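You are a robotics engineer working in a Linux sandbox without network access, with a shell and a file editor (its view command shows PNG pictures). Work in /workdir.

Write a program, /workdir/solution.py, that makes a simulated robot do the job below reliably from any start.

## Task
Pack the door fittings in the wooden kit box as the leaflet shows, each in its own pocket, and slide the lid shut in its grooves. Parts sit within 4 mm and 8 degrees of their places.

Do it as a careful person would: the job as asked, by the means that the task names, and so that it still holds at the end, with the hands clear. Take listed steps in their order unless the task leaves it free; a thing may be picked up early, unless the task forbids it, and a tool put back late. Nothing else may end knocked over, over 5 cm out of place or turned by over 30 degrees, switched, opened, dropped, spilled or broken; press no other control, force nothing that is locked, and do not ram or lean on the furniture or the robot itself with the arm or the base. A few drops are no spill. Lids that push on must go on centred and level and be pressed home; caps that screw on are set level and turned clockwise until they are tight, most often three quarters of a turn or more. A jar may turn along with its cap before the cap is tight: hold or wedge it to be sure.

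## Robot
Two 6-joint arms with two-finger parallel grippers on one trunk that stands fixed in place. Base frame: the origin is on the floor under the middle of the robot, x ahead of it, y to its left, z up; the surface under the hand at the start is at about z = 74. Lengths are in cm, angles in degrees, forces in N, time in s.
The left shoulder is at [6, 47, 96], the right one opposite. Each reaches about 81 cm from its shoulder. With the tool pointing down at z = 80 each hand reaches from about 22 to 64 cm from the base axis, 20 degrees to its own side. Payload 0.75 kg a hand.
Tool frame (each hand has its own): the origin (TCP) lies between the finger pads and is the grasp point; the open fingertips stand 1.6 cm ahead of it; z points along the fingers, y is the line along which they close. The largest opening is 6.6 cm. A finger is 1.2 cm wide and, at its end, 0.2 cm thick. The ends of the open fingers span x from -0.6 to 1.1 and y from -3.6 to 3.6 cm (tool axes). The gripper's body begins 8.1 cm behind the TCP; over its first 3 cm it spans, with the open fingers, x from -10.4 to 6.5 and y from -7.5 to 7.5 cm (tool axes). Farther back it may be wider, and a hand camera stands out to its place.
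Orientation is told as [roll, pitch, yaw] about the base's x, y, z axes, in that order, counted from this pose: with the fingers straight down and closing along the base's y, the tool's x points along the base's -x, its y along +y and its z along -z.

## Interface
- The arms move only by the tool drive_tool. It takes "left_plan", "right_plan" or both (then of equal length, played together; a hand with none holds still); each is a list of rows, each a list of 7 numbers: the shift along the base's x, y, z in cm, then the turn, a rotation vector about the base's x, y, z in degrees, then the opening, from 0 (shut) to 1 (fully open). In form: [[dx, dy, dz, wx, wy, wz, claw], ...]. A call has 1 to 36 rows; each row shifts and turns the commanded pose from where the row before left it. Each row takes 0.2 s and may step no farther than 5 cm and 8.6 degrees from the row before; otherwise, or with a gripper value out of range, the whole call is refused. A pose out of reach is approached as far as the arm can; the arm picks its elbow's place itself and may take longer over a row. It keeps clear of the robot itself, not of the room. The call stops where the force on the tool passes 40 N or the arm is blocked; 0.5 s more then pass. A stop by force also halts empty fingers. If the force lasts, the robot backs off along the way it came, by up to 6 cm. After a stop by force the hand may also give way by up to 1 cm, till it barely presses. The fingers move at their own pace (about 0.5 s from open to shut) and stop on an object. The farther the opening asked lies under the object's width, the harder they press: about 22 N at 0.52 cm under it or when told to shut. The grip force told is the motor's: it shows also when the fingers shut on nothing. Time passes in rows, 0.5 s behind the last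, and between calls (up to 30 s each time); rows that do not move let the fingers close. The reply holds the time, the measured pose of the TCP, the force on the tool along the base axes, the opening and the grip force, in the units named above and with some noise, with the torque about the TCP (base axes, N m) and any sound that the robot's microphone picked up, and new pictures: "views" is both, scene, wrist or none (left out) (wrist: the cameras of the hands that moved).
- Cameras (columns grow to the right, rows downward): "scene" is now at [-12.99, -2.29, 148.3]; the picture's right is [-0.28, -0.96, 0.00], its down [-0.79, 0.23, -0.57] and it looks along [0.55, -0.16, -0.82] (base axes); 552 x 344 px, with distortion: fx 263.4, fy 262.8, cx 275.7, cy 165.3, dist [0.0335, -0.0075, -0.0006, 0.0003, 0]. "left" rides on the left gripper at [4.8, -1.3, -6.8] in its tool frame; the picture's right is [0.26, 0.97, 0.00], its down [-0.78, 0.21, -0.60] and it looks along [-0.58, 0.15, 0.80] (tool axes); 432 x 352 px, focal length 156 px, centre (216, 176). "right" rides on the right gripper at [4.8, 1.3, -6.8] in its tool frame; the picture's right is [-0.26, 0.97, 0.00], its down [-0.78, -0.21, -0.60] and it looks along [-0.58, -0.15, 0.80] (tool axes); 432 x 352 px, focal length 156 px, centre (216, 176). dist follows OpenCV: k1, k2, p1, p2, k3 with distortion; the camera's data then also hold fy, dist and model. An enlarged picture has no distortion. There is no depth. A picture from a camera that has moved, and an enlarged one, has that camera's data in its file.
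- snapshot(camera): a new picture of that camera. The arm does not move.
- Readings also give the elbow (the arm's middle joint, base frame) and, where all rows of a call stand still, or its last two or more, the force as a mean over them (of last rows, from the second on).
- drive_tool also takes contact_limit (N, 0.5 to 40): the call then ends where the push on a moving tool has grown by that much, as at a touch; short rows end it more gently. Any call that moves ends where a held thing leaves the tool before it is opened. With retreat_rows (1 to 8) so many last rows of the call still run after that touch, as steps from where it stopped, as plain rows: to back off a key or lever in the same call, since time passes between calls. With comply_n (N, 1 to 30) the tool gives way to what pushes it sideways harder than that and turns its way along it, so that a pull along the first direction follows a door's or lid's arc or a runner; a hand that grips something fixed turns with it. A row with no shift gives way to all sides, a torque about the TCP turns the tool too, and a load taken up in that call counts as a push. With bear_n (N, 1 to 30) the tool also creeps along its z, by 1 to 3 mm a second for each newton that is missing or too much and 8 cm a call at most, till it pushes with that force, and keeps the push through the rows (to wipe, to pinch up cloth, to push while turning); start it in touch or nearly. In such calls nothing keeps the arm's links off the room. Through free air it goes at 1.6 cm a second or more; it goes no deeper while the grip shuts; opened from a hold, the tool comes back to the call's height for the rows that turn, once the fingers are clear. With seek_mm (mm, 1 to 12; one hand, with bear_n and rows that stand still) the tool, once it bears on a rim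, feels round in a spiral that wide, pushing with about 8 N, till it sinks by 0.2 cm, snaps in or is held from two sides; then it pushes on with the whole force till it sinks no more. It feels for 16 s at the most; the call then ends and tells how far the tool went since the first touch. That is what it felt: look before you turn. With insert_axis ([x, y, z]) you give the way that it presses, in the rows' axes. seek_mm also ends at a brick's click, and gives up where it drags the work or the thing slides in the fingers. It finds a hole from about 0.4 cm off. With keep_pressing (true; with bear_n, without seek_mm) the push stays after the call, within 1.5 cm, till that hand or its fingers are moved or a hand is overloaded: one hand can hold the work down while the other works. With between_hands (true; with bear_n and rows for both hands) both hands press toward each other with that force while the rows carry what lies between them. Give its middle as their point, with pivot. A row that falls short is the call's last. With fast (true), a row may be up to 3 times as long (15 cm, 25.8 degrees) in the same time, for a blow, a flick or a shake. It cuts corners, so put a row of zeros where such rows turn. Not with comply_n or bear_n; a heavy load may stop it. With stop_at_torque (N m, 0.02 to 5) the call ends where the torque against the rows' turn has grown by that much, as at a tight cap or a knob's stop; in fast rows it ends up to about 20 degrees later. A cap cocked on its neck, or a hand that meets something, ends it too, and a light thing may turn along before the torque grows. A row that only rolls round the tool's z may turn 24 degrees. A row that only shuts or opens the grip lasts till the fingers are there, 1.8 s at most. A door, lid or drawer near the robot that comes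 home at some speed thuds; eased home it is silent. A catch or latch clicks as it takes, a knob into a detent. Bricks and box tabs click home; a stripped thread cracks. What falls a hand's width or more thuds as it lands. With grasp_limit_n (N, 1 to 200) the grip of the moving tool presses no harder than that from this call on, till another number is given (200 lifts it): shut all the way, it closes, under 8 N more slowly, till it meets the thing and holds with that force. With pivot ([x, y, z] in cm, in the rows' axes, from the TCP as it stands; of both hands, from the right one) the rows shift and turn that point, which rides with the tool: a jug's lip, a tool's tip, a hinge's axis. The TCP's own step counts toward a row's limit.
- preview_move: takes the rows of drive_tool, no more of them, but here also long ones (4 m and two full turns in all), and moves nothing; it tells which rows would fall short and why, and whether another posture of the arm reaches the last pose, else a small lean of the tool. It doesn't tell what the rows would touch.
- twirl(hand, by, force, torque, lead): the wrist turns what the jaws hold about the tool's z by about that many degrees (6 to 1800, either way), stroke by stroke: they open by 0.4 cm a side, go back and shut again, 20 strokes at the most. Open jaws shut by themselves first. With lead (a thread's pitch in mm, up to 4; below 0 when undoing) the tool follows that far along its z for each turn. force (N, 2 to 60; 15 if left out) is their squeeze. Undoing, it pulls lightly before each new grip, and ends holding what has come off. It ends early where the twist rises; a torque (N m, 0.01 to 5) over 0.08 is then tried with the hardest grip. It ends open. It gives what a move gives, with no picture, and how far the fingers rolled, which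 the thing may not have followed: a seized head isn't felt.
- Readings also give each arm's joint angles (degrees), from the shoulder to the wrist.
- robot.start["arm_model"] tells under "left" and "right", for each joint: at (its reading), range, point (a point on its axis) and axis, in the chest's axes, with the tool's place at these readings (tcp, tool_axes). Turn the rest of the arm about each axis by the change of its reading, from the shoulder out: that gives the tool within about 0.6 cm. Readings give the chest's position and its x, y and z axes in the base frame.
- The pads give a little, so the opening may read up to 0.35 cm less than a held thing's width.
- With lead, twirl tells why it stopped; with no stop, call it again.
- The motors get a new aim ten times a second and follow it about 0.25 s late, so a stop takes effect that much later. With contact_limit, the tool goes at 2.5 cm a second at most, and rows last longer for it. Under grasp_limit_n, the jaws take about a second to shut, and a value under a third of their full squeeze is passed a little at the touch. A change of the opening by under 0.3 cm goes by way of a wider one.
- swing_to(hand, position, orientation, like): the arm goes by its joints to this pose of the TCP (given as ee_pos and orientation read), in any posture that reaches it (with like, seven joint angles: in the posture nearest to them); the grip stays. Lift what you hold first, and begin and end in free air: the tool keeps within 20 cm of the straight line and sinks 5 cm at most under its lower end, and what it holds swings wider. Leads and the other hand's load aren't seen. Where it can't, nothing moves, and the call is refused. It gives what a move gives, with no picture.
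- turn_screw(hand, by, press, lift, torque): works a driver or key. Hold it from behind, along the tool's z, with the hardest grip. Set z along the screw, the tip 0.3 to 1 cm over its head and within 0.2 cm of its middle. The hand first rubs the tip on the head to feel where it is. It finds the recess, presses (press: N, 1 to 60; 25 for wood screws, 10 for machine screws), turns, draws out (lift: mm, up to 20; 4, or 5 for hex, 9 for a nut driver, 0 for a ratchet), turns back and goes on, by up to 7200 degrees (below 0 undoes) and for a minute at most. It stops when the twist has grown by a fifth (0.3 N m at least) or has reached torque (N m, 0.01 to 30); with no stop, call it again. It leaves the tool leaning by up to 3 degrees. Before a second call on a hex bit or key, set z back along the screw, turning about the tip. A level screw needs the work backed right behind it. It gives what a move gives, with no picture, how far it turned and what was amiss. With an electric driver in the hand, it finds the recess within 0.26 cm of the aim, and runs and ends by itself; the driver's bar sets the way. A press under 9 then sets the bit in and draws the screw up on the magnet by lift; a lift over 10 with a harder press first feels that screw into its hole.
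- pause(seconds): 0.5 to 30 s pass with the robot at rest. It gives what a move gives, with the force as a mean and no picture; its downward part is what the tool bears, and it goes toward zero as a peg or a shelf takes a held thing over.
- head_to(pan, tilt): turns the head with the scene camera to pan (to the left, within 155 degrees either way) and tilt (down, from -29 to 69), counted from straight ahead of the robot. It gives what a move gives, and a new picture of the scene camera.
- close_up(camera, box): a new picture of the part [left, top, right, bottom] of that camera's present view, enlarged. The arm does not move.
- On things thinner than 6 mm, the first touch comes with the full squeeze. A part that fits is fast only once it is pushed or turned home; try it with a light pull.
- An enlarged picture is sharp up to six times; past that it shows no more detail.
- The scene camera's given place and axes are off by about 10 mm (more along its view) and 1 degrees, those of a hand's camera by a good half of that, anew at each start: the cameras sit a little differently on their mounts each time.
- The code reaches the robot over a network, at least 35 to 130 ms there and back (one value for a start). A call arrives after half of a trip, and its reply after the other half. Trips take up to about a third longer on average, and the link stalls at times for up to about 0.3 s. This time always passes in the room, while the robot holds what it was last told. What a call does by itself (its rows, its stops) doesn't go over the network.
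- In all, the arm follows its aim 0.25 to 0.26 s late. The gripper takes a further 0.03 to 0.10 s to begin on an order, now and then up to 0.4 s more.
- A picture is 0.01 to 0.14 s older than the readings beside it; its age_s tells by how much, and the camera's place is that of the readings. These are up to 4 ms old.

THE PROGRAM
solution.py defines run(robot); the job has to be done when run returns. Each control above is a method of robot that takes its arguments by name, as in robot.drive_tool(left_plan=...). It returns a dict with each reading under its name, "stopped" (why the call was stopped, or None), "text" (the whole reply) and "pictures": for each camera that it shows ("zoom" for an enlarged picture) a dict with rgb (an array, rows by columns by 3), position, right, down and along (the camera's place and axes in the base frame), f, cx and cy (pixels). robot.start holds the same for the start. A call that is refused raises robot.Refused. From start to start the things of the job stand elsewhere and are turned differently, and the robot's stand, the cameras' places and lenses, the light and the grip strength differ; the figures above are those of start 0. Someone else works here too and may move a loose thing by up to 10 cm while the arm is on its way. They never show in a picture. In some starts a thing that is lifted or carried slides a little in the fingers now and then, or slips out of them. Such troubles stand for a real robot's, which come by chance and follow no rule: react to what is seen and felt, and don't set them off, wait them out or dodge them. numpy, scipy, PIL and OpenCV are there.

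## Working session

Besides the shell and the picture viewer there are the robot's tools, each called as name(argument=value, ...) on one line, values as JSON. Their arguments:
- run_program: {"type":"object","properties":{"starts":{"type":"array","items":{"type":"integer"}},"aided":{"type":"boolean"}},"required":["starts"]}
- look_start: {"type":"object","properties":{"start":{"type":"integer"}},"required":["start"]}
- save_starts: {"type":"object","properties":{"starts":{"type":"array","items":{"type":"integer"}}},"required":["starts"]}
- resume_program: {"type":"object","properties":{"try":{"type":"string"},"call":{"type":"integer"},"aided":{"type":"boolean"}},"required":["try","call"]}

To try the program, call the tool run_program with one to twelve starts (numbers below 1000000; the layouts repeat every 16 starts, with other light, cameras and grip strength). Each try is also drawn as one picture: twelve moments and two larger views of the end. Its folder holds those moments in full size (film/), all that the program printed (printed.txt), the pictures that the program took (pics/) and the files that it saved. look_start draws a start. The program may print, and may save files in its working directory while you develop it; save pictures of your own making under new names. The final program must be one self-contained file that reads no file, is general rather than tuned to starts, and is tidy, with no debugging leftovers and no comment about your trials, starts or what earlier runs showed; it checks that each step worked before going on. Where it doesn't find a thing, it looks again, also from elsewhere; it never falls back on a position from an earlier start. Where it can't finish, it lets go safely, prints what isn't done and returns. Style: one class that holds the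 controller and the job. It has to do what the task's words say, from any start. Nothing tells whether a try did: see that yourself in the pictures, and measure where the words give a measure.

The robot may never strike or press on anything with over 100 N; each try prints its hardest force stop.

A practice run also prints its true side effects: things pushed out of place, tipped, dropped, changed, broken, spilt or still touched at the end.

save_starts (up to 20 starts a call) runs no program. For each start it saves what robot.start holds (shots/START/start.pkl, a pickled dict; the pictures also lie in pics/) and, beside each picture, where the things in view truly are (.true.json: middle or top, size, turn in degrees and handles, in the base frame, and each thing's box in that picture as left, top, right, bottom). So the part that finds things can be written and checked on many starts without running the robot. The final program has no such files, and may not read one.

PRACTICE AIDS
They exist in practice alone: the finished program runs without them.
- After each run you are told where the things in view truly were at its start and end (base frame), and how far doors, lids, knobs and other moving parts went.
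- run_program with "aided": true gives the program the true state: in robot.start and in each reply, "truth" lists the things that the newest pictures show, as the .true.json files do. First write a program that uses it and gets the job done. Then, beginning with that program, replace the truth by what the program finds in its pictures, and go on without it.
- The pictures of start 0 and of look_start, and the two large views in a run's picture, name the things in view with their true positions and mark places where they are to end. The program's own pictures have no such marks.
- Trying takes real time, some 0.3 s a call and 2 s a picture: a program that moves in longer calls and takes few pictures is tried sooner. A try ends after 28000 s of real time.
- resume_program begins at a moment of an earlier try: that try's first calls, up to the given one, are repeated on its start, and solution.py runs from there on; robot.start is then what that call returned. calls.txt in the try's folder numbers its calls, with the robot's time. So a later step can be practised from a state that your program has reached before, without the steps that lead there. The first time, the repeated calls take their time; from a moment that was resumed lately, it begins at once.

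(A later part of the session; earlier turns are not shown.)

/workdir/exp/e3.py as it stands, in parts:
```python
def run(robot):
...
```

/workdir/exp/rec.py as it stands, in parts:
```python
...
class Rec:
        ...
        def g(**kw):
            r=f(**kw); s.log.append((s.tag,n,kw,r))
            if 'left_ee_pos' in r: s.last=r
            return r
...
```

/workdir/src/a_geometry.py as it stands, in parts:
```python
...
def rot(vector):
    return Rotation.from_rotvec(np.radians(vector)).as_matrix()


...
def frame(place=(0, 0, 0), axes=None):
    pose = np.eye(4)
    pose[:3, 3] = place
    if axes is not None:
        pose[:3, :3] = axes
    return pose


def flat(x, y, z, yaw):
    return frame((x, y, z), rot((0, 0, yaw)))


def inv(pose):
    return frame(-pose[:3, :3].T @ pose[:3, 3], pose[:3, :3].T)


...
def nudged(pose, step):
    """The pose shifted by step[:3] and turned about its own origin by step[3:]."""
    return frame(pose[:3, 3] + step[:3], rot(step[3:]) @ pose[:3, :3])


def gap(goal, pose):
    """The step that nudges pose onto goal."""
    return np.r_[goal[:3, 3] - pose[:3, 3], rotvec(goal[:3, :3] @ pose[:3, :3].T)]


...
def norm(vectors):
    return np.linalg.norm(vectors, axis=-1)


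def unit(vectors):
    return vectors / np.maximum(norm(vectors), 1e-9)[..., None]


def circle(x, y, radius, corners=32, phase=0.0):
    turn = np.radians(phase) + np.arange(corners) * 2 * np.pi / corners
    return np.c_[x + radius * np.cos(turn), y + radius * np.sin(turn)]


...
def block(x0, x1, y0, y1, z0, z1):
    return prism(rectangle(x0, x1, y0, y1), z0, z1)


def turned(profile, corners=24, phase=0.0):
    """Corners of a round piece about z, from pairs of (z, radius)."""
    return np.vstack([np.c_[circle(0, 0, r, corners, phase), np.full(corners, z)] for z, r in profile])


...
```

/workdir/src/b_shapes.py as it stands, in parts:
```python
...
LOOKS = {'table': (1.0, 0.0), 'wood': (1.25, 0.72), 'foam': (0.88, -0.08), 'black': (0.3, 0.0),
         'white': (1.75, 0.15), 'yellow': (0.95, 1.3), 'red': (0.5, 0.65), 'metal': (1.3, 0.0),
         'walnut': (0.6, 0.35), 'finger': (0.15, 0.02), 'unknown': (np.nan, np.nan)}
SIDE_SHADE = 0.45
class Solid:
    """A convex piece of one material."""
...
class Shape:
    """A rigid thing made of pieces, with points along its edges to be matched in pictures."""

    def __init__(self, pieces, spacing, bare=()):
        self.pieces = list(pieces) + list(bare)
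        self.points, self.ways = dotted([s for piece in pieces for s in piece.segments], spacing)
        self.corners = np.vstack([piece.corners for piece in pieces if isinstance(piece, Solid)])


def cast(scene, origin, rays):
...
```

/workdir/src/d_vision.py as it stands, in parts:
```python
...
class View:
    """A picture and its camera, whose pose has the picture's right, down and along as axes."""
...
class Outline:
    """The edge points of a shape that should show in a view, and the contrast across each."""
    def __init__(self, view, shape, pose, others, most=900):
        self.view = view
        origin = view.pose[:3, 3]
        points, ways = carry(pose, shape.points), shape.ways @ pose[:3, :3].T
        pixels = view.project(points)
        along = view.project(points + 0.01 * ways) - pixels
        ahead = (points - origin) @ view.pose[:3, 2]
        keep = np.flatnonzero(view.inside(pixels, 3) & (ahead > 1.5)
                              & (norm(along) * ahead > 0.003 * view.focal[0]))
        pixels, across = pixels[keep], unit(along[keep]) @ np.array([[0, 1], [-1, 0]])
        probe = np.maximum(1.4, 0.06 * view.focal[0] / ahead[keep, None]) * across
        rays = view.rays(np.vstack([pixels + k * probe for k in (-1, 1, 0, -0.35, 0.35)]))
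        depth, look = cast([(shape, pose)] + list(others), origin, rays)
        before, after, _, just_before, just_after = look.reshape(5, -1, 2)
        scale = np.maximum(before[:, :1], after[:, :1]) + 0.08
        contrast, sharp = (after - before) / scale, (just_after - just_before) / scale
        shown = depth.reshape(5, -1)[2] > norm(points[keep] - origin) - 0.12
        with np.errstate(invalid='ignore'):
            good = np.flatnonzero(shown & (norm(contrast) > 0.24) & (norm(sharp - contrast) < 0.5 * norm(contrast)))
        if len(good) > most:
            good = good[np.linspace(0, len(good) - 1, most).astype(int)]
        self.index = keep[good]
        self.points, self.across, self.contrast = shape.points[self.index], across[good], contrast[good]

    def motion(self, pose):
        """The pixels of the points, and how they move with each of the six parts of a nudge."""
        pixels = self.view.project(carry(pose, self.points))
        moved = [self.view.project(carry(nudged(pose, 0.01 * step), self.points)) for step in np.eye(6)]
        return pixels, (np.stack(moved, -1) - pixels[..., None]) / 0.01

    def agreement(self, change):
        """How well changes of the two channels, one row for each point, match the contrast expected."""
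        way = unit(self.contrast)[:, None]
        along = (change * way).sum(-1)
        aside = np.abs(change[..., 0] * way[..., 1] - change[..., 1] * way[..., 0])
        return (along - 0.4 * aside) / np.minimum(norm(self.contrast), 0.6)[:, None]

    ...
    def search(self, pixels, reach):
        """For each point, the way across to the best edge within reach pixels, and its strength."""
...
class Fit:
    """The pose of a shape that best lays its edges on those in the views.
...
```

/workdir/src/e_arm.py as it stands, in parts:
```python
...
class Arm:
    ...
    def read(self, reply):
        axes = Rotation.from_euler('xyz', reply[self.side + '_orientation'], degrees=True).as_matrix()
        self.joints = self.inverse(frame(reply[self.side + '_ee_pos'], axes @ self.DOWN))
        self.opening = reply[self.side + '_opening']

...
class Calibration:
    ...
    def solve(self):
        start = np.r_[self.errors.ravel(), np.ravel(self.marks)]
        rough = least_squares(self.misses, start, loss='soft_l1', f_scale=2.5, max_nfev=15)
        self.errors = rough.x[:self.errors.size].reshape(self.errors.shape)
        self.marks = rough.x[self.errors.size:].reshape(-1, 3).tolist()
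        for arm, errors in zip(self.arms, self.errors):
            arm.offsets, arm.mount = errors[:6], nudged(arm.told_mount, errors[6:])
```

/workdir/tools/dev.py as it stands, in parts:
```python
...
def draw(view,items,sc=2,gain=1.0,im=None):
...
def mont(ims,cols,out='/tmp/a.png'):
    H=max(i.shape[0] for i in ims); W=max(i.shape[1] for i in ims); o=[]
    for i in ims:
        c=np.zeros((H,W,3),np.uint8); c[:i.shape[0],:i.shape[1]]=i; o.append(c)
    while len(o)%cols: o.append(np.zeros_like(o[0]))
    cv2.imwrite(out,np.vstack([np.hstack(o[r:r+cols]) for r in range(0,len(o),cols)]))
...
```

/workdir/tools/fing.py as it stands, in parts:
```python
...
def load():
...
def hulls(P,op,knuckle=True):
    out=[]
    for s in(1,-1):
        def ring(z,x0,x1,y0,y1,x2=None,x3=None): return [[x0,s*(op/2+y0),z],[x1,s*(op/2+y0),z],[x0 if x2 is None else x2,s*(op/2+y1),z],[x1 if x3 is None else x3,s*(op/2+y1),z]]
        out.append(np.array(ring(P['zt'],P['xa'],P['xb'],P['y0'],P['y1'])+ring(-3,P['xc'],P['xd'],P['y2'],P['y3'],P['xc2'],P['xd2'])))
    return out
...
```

View /tmp/a.png

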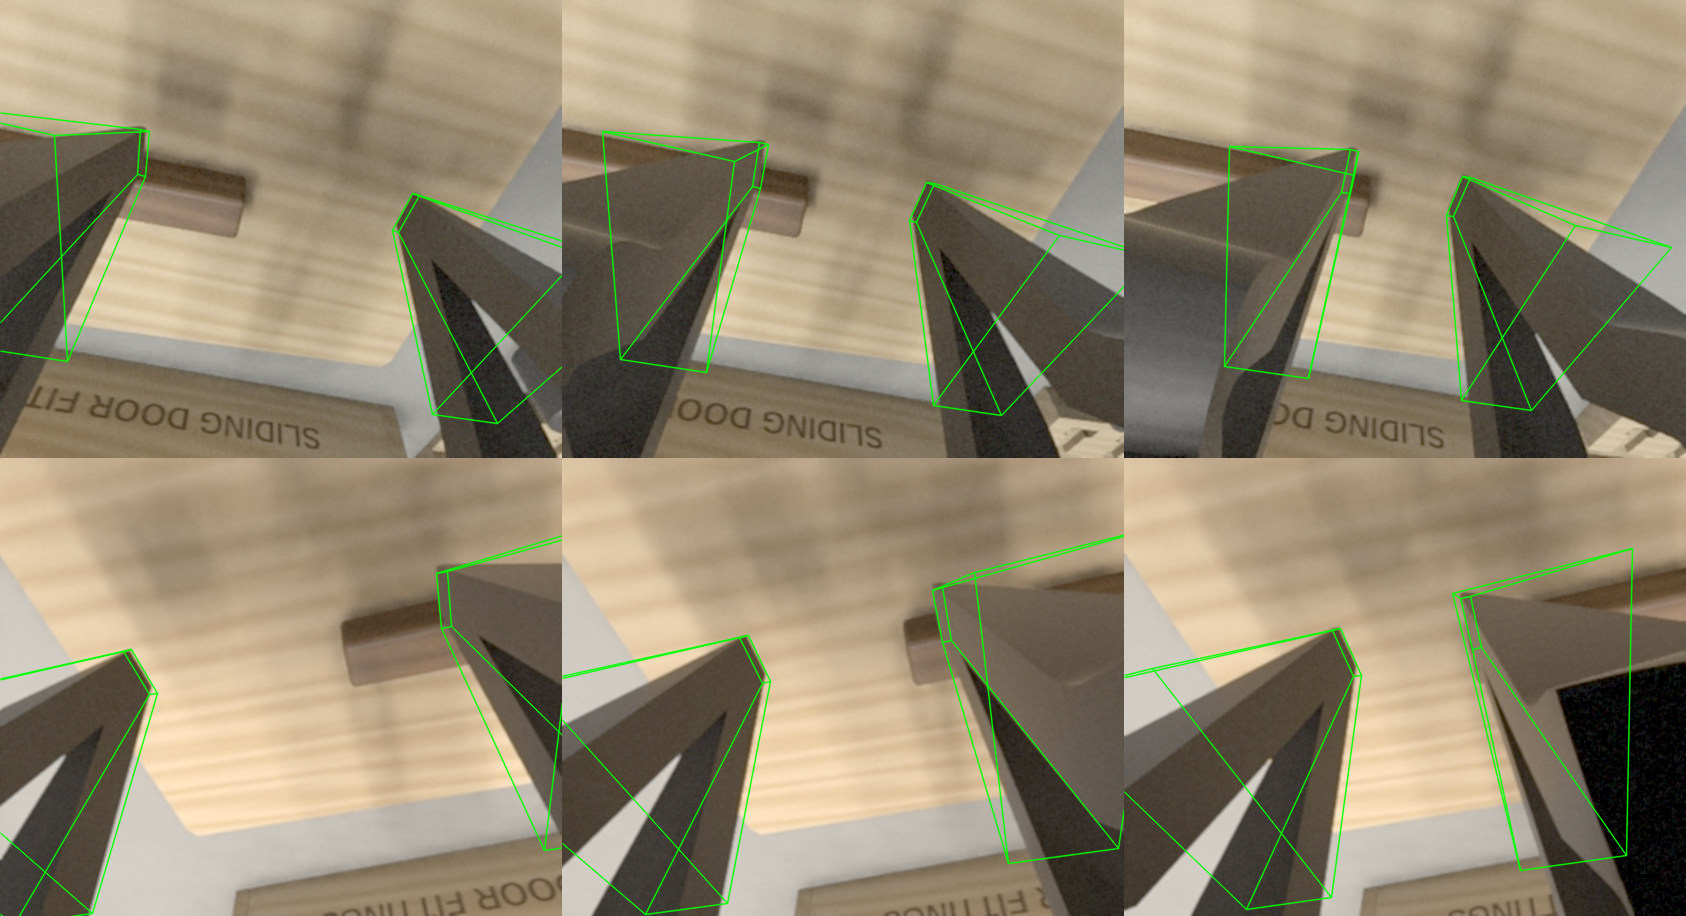

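```bash
cd /workdir; cat > tools/ba2.py <<'E'
from scipy.spatial import cKDTree
def bundle2(make,P,obs,groups,reaches,fixed=(),prior=0.3,verbose=True):
    """obs: (view,key,group,others); make(P,key)->Shape; groups[g]=[pose,spread,guess]"""
    names=[k for k in P if k not in fixed]; n=len(names); G=list(groups); P0=dict(P)
    for reach in reaches:
        N=n+6*len(G); H=np.zeros((N,N)); g=np.zeros(N); H[:n,:n]=np.eye(n)/prior**2; g[:n]=[(P0[k]-P[k])/prior**2 for k in names]; cache={}; allm=[]
        for i,k in enumerate(G):
            pr=np.diag(1/np.array(groups[k][1],float)**2); s=slice(n+6*i,n+6*i+6); H[s,s]=pr; g[s]=pr@gap(groups[k][2],groups[k][0])
        for v,key,grp,oth in obs:
            if key not in cache:
                sh=make(P,key); D=[]
                for k in names:
                    Q=dict(P); Q[k]+=1e-3; q=make(Q,key).points
                    d=(q[cKDTree(q).query(sh.points)[1]]-sh.points)/1e-3; d[norm(d)>8]=0; D.append(d)
                cache[key]=sh,np.stack(D,-1)
            sh,D=cache[key]; T=groups[grp][0]; ol=Outline(v,sh,T,oth,3000)
            if len(ol.points)<5: continue
            px,mo=ol.motion(T); off,st=ol.search(px,reach)
            A=np.einsum('ni,nij->nj',ol.across,mo); J=np.zeros((len(A),N)); J[:,:n]=np.einsum('nj,njk->nk',A[:,:3]@T[:3,:3],D[ol.index]); i=G.index(grp); J[:,n+6*i:n+6*i+6]=A
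            w=np.clip((st-.12)/.3,0,1)/(1+(off/(.45*reach))**2)**2; allm.append(np.where(st>.2,off,9))
            H+=(J.T*w)@J; g+=(J.T*w)@off
        x=np.linalg.solve(H,g)
        for k,dx in zip(names,x): P[k]+=dx
        for i,k in enumerate(G): groups[k][0]=nudged(groups[k][0],x[n+6*i:n+6*i+6])
        m=np.concatenate(allm)
    if verbose:
        print('n',len(m),'share',(np.abs(m)<1.2).mean().round(2),'med',np.median(np.abs(m[m<9])).round(2),'last step',np.abs(x[:n]).max().round(3))
        sd=np.sqrt(np.diag(np.linalg.inv(H)))
        print({k:(round(float(P[k]),3) if s<.02 else f'{P[k]:.2f}+-{s:.2f}') for k,s in zip(names,sd)})
    return P
E
cat > tools/fing2.py <<'E'
exec(open('/workdir/tools/fing.py').read().split("if __name__")[0]); exec(open('/workdir/tools/ba2.py').read())
V=load()
def make(P,op):
    S=[Solid(c,'finger') for c in hulls(P,op)]; K=[]
    for s in(1,-1):
        ring=circle(P['kx'],P['kz'],P['kr'],12)
        K.append(Solid(np.vstack([np.c_[ring[:,0],np.full(12,s*(op/2+y)),ring[:,1]] for y in(P['k0'],P['k1'])]),'finger'))
        K.append(Solid(np.array([[x,s*(op/2+y),z] for z,xs,ys in((-3,(P['xc'],P['xd']),(P['y2'],P['y3'])),(-7,(-2.4,2.6),(.45,2.5))) for x in xs for y in ys]),'finger'))
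    return Shape(S+K[::2],0.12,K[1::2])
P=dict(zt=1.6,xa=-.42,xb=.78,y0=0.02,y1=.2,xc=-1.55,xd=2.1,y2=.25,y3=1.5,xc2=-1.55,xd2=2.1,kx=2.0,kz=-5.8,kr=1.3,k0=.45,k1=2.4)
G={k:[np.eye(4),[.02,.02,.04,.15,.15,.5],np.eye(4)] for k,v,op,n in V}
obs=[(v,round(op,1),k,[]) for k,v,op,n in V]
bundle2(make,P,obs,G,(16,14,12,10,8,6,5,4,3,3,2,2))
for k in G: print(k,gap(G[k][0],np.eye(4)))
mont([draw(V[i][1],[(make(P,V[i][2]),G[V[i][0]][0],[])],sc=1,gain=2) for i in(20,21,25,27,10,13,15,17,0,4,34,36)],4)
E
python3 tools/fing2.py
```

```text
n 11210 share 0.75 med 0.26 last step 0.01
{'zt': 1.501, 'xa': -0.156, 'xb': 0.877, 'y0': 0.009, 'y1': 0.012, 'xc': -1.673, 'xd': '1.43+-0.03', 'y2': 0.42, 'y3': 2.022, 'xc2': '-1.73+-0.29', 'xd2': 1.782, 'kx': 1.443, 'kz': -5.632, 'kr': 1.592, 'k0': 0.477, 'k1': 2.427}
007_start0left [ 0.   -0.02  0.05 -0.34 -0.15  0.33]
007_start0right [-0.01  0.    0.05  0.03  0.12 -1.35]
007_start3left [ 0.   -0.06  0.01 -0.12  0.01  0.5 ]
007_start3right [-0.01  0.04  0.09  0.42 -0.16  0.28]
```

View /tmp/a.png

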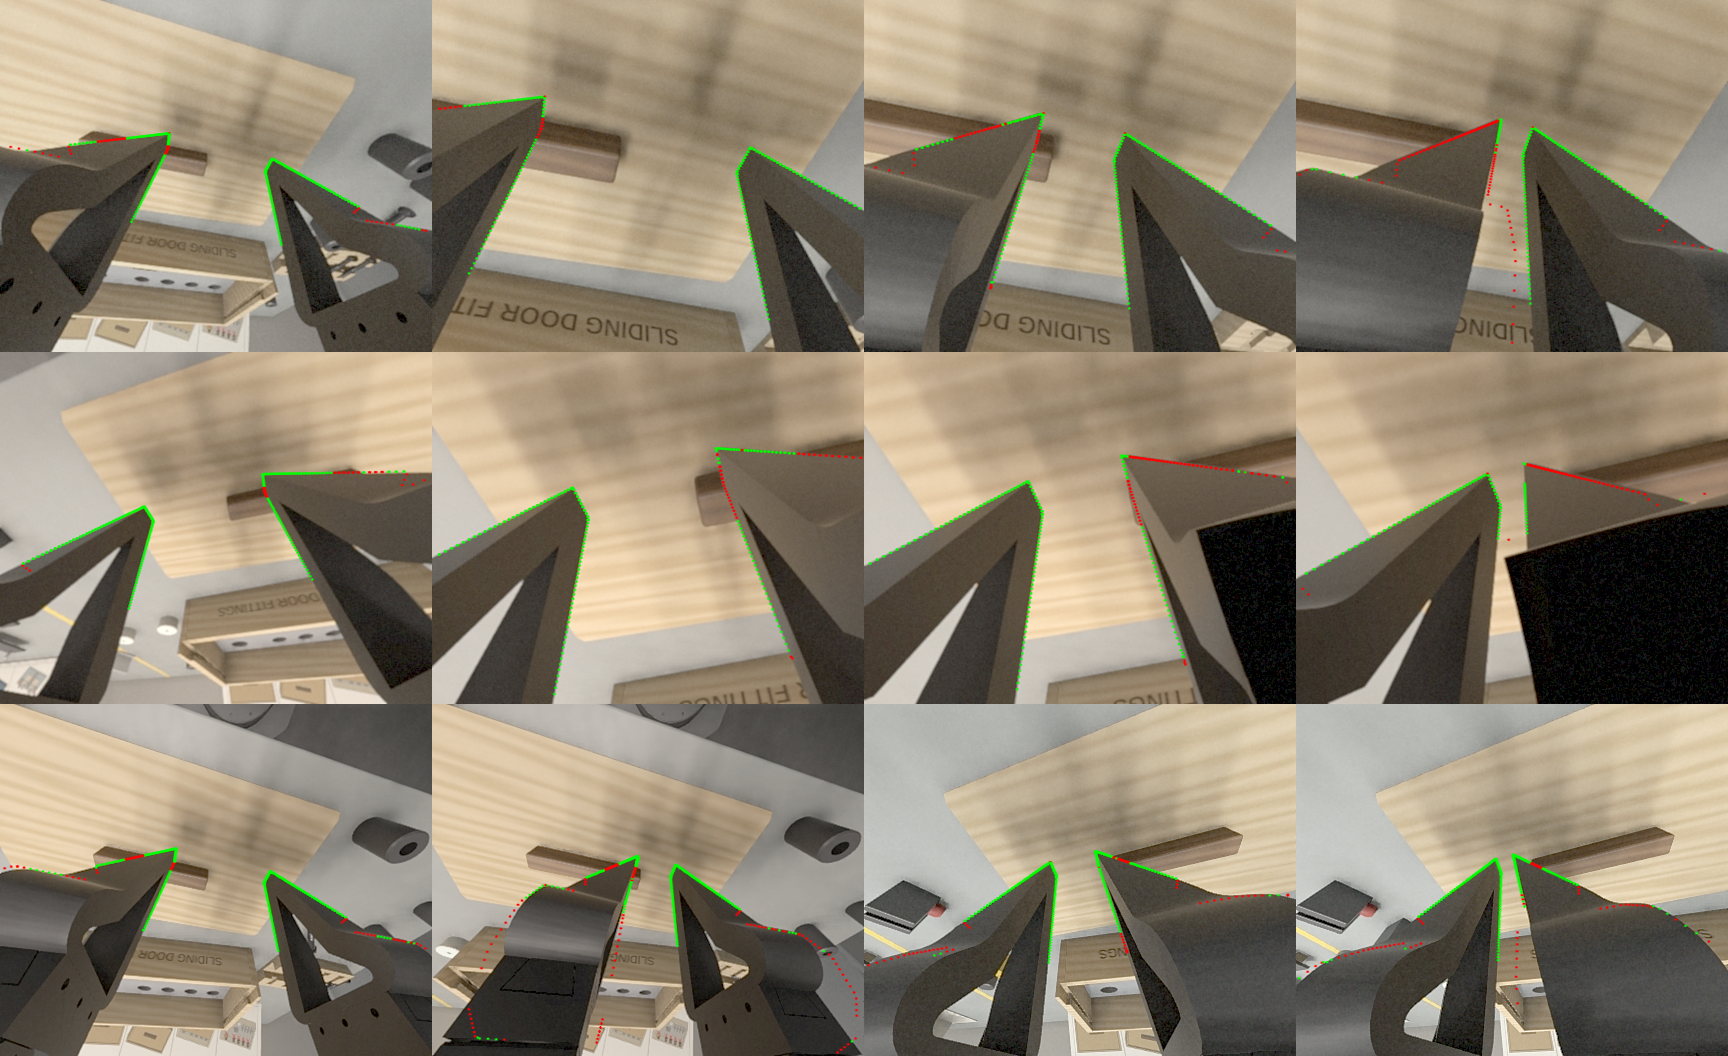

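```bash
cd /workdir; cat > tools/fing2.py <<'E'
exec(open('/workdir/tools/fing.py').read().split("if __name__")[0]); exec(open('/workdir/tools/ba2.py').read())
V=load()
def make(P,op):
    S=[];p=type('P',(),P)
    for s in(1,-1):
        def sec(z,x0,x1,y1,d=0): y0=p.y0+p.sl*(1.5-z); return [[x,s*(op/2+y),z] for x,y in((x0,y0),(x1,y0),(x0,y1),(x1+d,y1))]
        ring=circle(p.kx,p.kz,p.kr,12)
        S+=[Solid(np.array(sec(p.zt,p.xa,p.xb,p.y1)+sec(-2,p.xc,p.xd,p.y3)),'finger'),
            Solid(np.array(sec(-2,p.xc,p.xd,p.y3)+sec(-5,p.xe,p.xf,p.y4)),'finger'),
            Solid(np.vstack([np.c_[ring[:,0],s*(op/2+y+0*ring[:,1]),ring[:,1]] for y in(p.y0+p.sl*(1.5-ring[:,1]),p.k1)]+[sec(-8,p.xg,p.xh,p.k1)]),'finger')]
    return Shape(S,0.12)
P=dict(zt=1.52,xa=-.18,xb=.88,y0=0.0,sl=.1,y1=.08,xc=-1.33,xd=1.55,y3=1.55,xe=-2.3,xf=2.2,y4=2.5,kx=1.5,kz=-5.6,kr=1.5,k1=2.45,xg=-2.5,xh=1.5)
G={k:[np.eye(4),[.02,.02,.04,.15,.15,.7],np.eye(4)] for k,v,op,n in V}
G['007_start0right'][0]=nudged(np.eye(4),np.array([0,0,.05,0,.1,-1.3]))
obs=[(v,round(op,1),k,[]) for k,v,op,n in V if op>.5]
bundle2(make,P,obs,G,(14,12,10,8,6,6,5,5,4,4,3,3,2,2))
for k in G: print(k,gap(G[k][0],np.eye(4)))
mont([draw(V[i][1],[(make(P,V[i][2]),G[V[i][0]][0],[])],sc=.8,gain=2) for i in(20,21,27,10,15,17,4,36)],4,'/tmp/b.png')
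ims=[]
for run in('007_start0','007_start3'):
    st,log=pickle.load(open(f'runs/{run}/log.pkl','rb')); data=pickle.load(open(f'runs/{run}/data.pkl','rb'))[0]
    for d in data:
        if d[0]=='part': ims.append(cv2.resize((255*(log[d[2]][3]['pictures']['zoom']['rgb'][20:-20,60:-60,::-1]/255)**.6).astype(np.uint8),None,fx=.68,fy=.68,interpolation=cv2.INTER_AREA))
print(len(ims)); mont(ims,8)
a=cv2.imread('/tmp/a.png'); b=cv2.imread('/tmp/b.png'); mont([a],1); w=max(a.shape[1],b.shape[1]); cv2.imwrite('/tmp/a.png',np.vstack([np.pad(x,((0,0),(0,w-x.shape[1]),(0,0))) for x in(b,a)]))
E
python3 tools/fing2.py
```

```text
n 7714 share 0.82 med 0.19 last step 0.068
{'zt': 1.486, 'xa': -0.143, 'xb': 0.836, 'y0': -0.003, 'sl': 0.104, 'y1': 0.181, 'xc': -1.433, 'xd': 1.509, 'y3': 1.764, 'xe': -2.544, 'xf': 2.142, 'y4': 2.964, 'kx': '1.43+-0.02', 'kz': -5.137, 'kr': 1.295, 'k1': 2.64, 'xg': '-3.78+-0.05', 'xh': '1.30+-0.04'}
007_start0left [-0.01 -0.02  0.03 -0.09 -0.15  0.05]
007_start0right [ 0.01 -0.    0.04 -0.12 -0.05 -1.21]
007_start3left [ 0.   -0.06 -0.01 -0.18 -0.03  0.08]
007_start3right [-0.01  0.05  0.04  0.19 -0.16  0.57]
34
```

View /tmp/a.png

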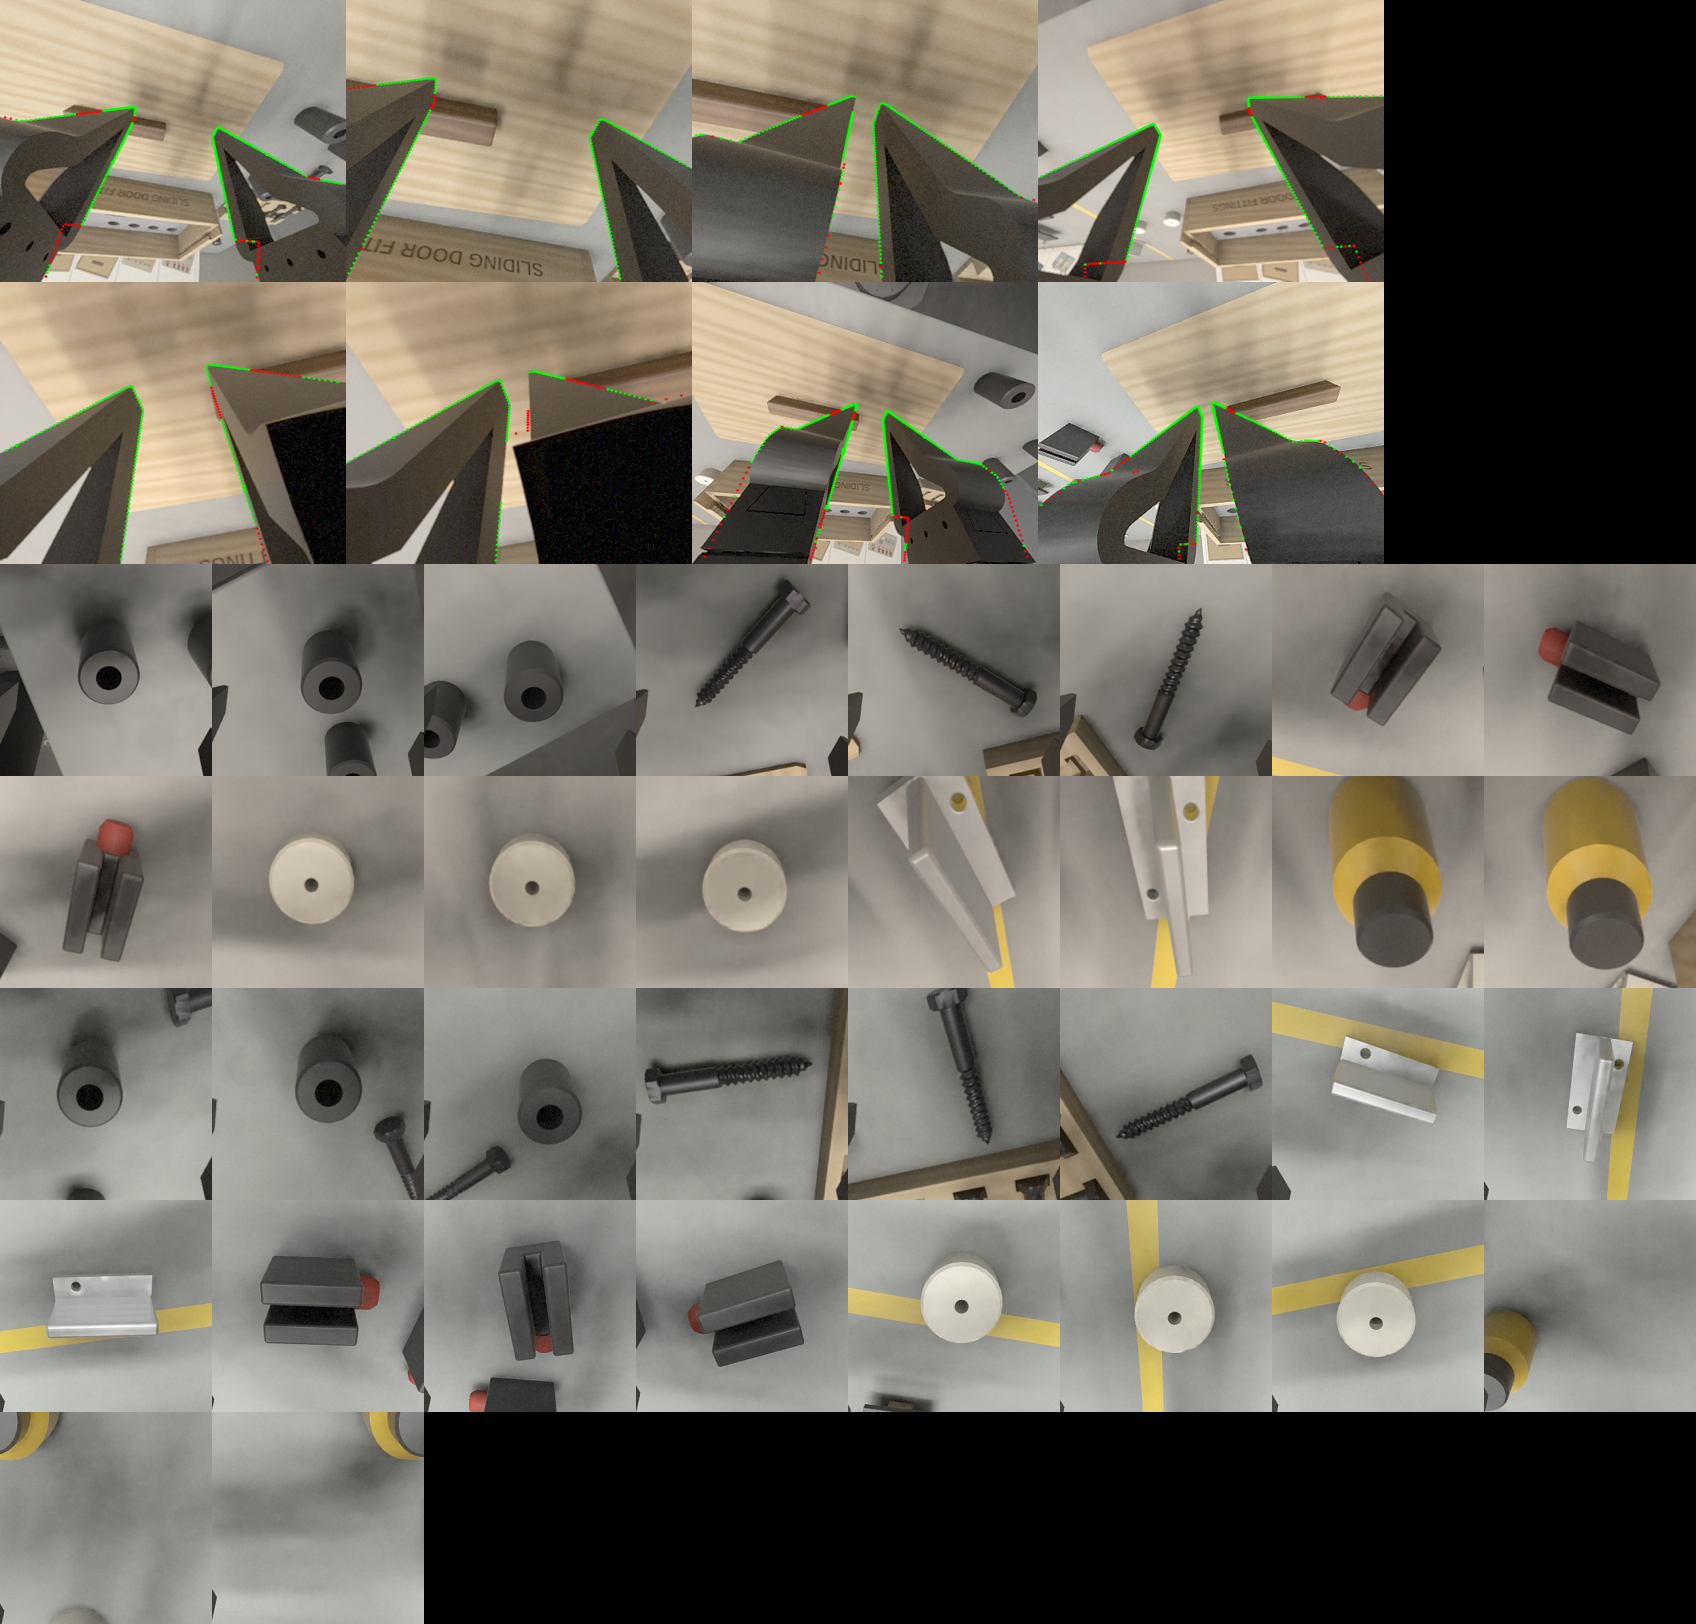

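```bash
cd /workdir
python3 - <<'E'
s=open('/workdir/src/b_shapes.py').read()
s=s.replace("'walnut': (0.6, 0.35), 'finger': (0.15, 0.02), 'unknown': (np.nan, np.nan)}","'walnut': (0.6, 0.35), 'finger': (0.15, 0.02), 'hole': (0.04, 0.0), 'unknown': (np.nan, np.nan)}")
s=s.replace("'metal': (1.3, 0.0)","'metal': (1.5, 0.0)")
s=s.replace('''    """A rigid thing made of pieces, with points along its edges to be matched in pictures."""

    def __init__(self, pieces, spacing, bare=()):
        self.pieces = list(pieces) + list(bare)
''','''    """A rigid thing made of pieces, with points along its edges to be matched in pictures.

    The edges of bare pieces are not matched. A shiny thing may look lighter or darker than its ground.
    """

    def __init__(self, pieces, spacing, bare=(), shiny=False):
        self.pieces, self.shiny = list(pieces) + list(bare), shiny
''')
open('/workdir/src/b_shapes.py','w').write(s)
s=open('/workdir/src/d_vision.py').read()
s=s.replace('''        self.view = view
        origin''','''        self.view, self.shiny = view, shape.shiny
        origin''')
s=s.replace('''        way = unit(self.contrast)[:, None]
''','''        if self.shiny:
            return np.abs(change[..., 0]) / 0.25
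        way = unit(self.contrast)[:, None]
''')
open('/workdir/src/d_vision.py','w').write(s)
E
cat > tools/parts.py <<'E'
exec(open('/workdir/tools/dev.py').read()); exec(open('/workdir/tools/ba2.py').read())
def along(c,order): return c[:,order]
def make(P,kind):
    p=type('P',(),P)
    if kind=='wall spacer':
        return Shape([Solid(turned([(-1.9,p.r-p.c),(-1.9+p.c,p.r),(1.9-p.c,p.r),(1.9,p.r-p.c)],24),'black'),Solid(turned([(-1.91,p.h),(1.91,p.h)],16),'hole')],.15)
    if kind=='anti-jump disc':
        return Shape([Solid(turned([(-.9,p.r-p.c),(-.9+p.c,p.r),(.9-p.c,p.r),(.9,p.r-p.c)],32),'white'),Solid(turned([(-.91,p.h),(.91,p.h)],12),'black')],.15)
    if kind=='wax pot':
        return Shape([Solid(turned([(-2.3,p.r),(p.z1,p.r),(p.z2,p.r2)],32),'yellow'),Solid(turned([(p.z2,p.rc),(2.3-p.c,p.rc),(2.3,p.rc-p.c)],24),'black')],.15)
    if kind=='track stop':
        S=[Solid(block(-2.3,p.x1,-p.g,p.g,-1.8,p.zs),'black')]+[Solid(block(-2.3,p.x1,s*p.g,s*p.w,-1.8,p.top),'black') for s in(1,-1)]
        return Shape(S+[Solid(turned([(p.x1,p.rb),(p.x2,p.rb),(p.x3,p.rb2)],16)[:,[2,0,1]]+[0,0,p.zb],'red')],.15)
    if kind=='floor guide':
        S=[Solid(block(-p.w,p.w,-p.l,p.l,-1.7,p.zb),'metal'),Solid(block(-p.t,p.t,-p.l2,p.l2,p.zb,p.top),'metal')]
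        return Shape(S+[Solid(turned([(-1.71,p.h),(p.zb+.01,p.h)],12)+[s*p.hx,s*p.hy,0],'black') for s in(1,-1)],.15,shiny=True)
    if kind=='coach screw':
        S=[turned([(p.y0,p.rh),(p.y1,p.rh)],6),turned([(p.y1,p.r),(p.y2,p.r)],12,15),turned([(p.y2,p.rt),(p.y3,p.rt2),(p.y4,.03)],12,15)]
        return Shape([Solid(c[:,[0,2,1]],'black') for c in S],.15)
PS={'wall spacer':dict(r=1.3,c=.08,h=.55),'anti-jump disc':dict(r=1.7,c=.12,h=.28),'wax pot':dict(r=1.55,z1=.6,z2=1.0,r2=1.1,rc=1.08,c=.1),
 'track stop':dict(x1=1.3,g=.4,zs=.2,w=1.2,top=1.8,rb=.72,x2=2.05,x3=2.3,rb2=.5,zb=-.7),'floor guide':dict(w=1.2,l=2.2,zb=-1.4,t=.25,l2=2.2,top=1.7,h=.24,hx=.75,hy=1.3),
 'coach screw':dict(y0=-3.8,y1=-3.15,rh=.83,r=.45,y2=-.4,rt=.42,y3=2.9,rt2=.4,y4=3.8)}
ims=[]
for kind in PS:
    obs=[];G={}
    for run in('007_start0','007_start3'):
        st,log=pickle.load(open(f'runs/{run}/log.pkl','rb')); data=pickle.load(open(f'runs/{run}/data.pkl','rb'))[0]
        for d in data:
            if d[0]!='part' or d[3]['name']!=kind or (kind=='wax pot' and run[-1]=='3'): continue
            t=d[3]; v=View(log[d[2]][3]['pictures']['zoom'],d[4]); T=flat(*t['centre'],t['yaw'])
            if 'screw' in kind: T=frame(T[:3,3]*[1,1,0]+[0,0,74.6],T[:3,:3]@rot((-2.2,0,0)))
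            F=Fit([v],make(PS[kind],kind),T,[.7,.7,.05,.4,.4,4 if kind in('track stop','floor guide','coach screw') else .01])
            k=len(G); G[k]=[F.pose,[.3,.3,.07,.4,.4,2],F.pose]; obs.append((v,kind,k,[]))
    print(kind); bundle2(make,PS[kind],obs,G,(10,8,6,5,4,3,3,2,2,2))
    print('  z',[G[k][0][2,3].round(2) for k in G])
    for v,_,k,_ in obs[:1]+obs[1::2][-3:]+obs[:1]*(len(obs)<3)*2:
        ims.append(draw(v,[(make(PS[kind],kind),G[k][0],[])],sc=1,gain=1.7)[30:-30,70:-70])
mont(ims,6)
E
python3 tools/parts.py | sed 's/np.float64//g'
```

```text
wall spacer
n 1502 share 0.71 med 0.26 last step 0.002
{'r': 1.294, 'c': 0.009, 'h': 0.543}
  z [(75.95), (75.98), (75.87), (75.85), (75.84), (75.85)]
anti-jump disc
n 573 share 0.97 med 0.12 last step 0.0
{'r': 1.717, 'c': 0.12, 'h': 0.294}
  z [(75.04), (75.05), (75.02), (74.87), (74.88), (74.89)]
wax pot
n 496 share 0.89 med 0.21 last step 0.003
{'r': 1.582, 'z1': 0.459, 'z2': 0.989, 'r2': 1.072, 'rc': 1.074, 'c': '0.09+-0.02'}
  z [(76.32), (76.33)]
track stop
n 1320 share 0.82 med 0.21 last step 0.004
{'x1': 1.281, 'g': 0.406, 'zs': '-0.43+-0.03', 'w': 1.157, 'top': '1.89+-0.03', 'rb': 0.698, 'x2': 2.063, 'x3': 2.316, 'rb2': 0.479, 'zb': '-0.86+-0.03'}
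  z [(75.68), (75.69), (75.94), (75.67), (75.88), (75.67)]
floor guide
n 1488 share 0.87 med 0.27 last step 0.004
{'w': 1.248, 'l': 2.29, 'zb': -1.706, 't': 0.254, 'l2': 2.234, 'top': 1.387, 'h': 0.243, 'hx': 0.811, 'hy': 1.256}
  z [(75.9), (75.89), (75.65), (75.66), (75.6)]
coach screw
n 1064 share 0.74 med 0.38 last step 0.002
{'y0': '-3.80+-0.09', 'y1': '-3.23+-0.09', 'rh': 0.821, 'r': 0.444, 'y2': '-0.50+-0.09', 'rt': 0.395, 'y3': '3.08+-0.09', 'rt2': 0.403, 'y4': '3.80+-0.09'}
  z [(74.62), (74.67), (74.67), (74.52), (74.54), (74.56)]
```

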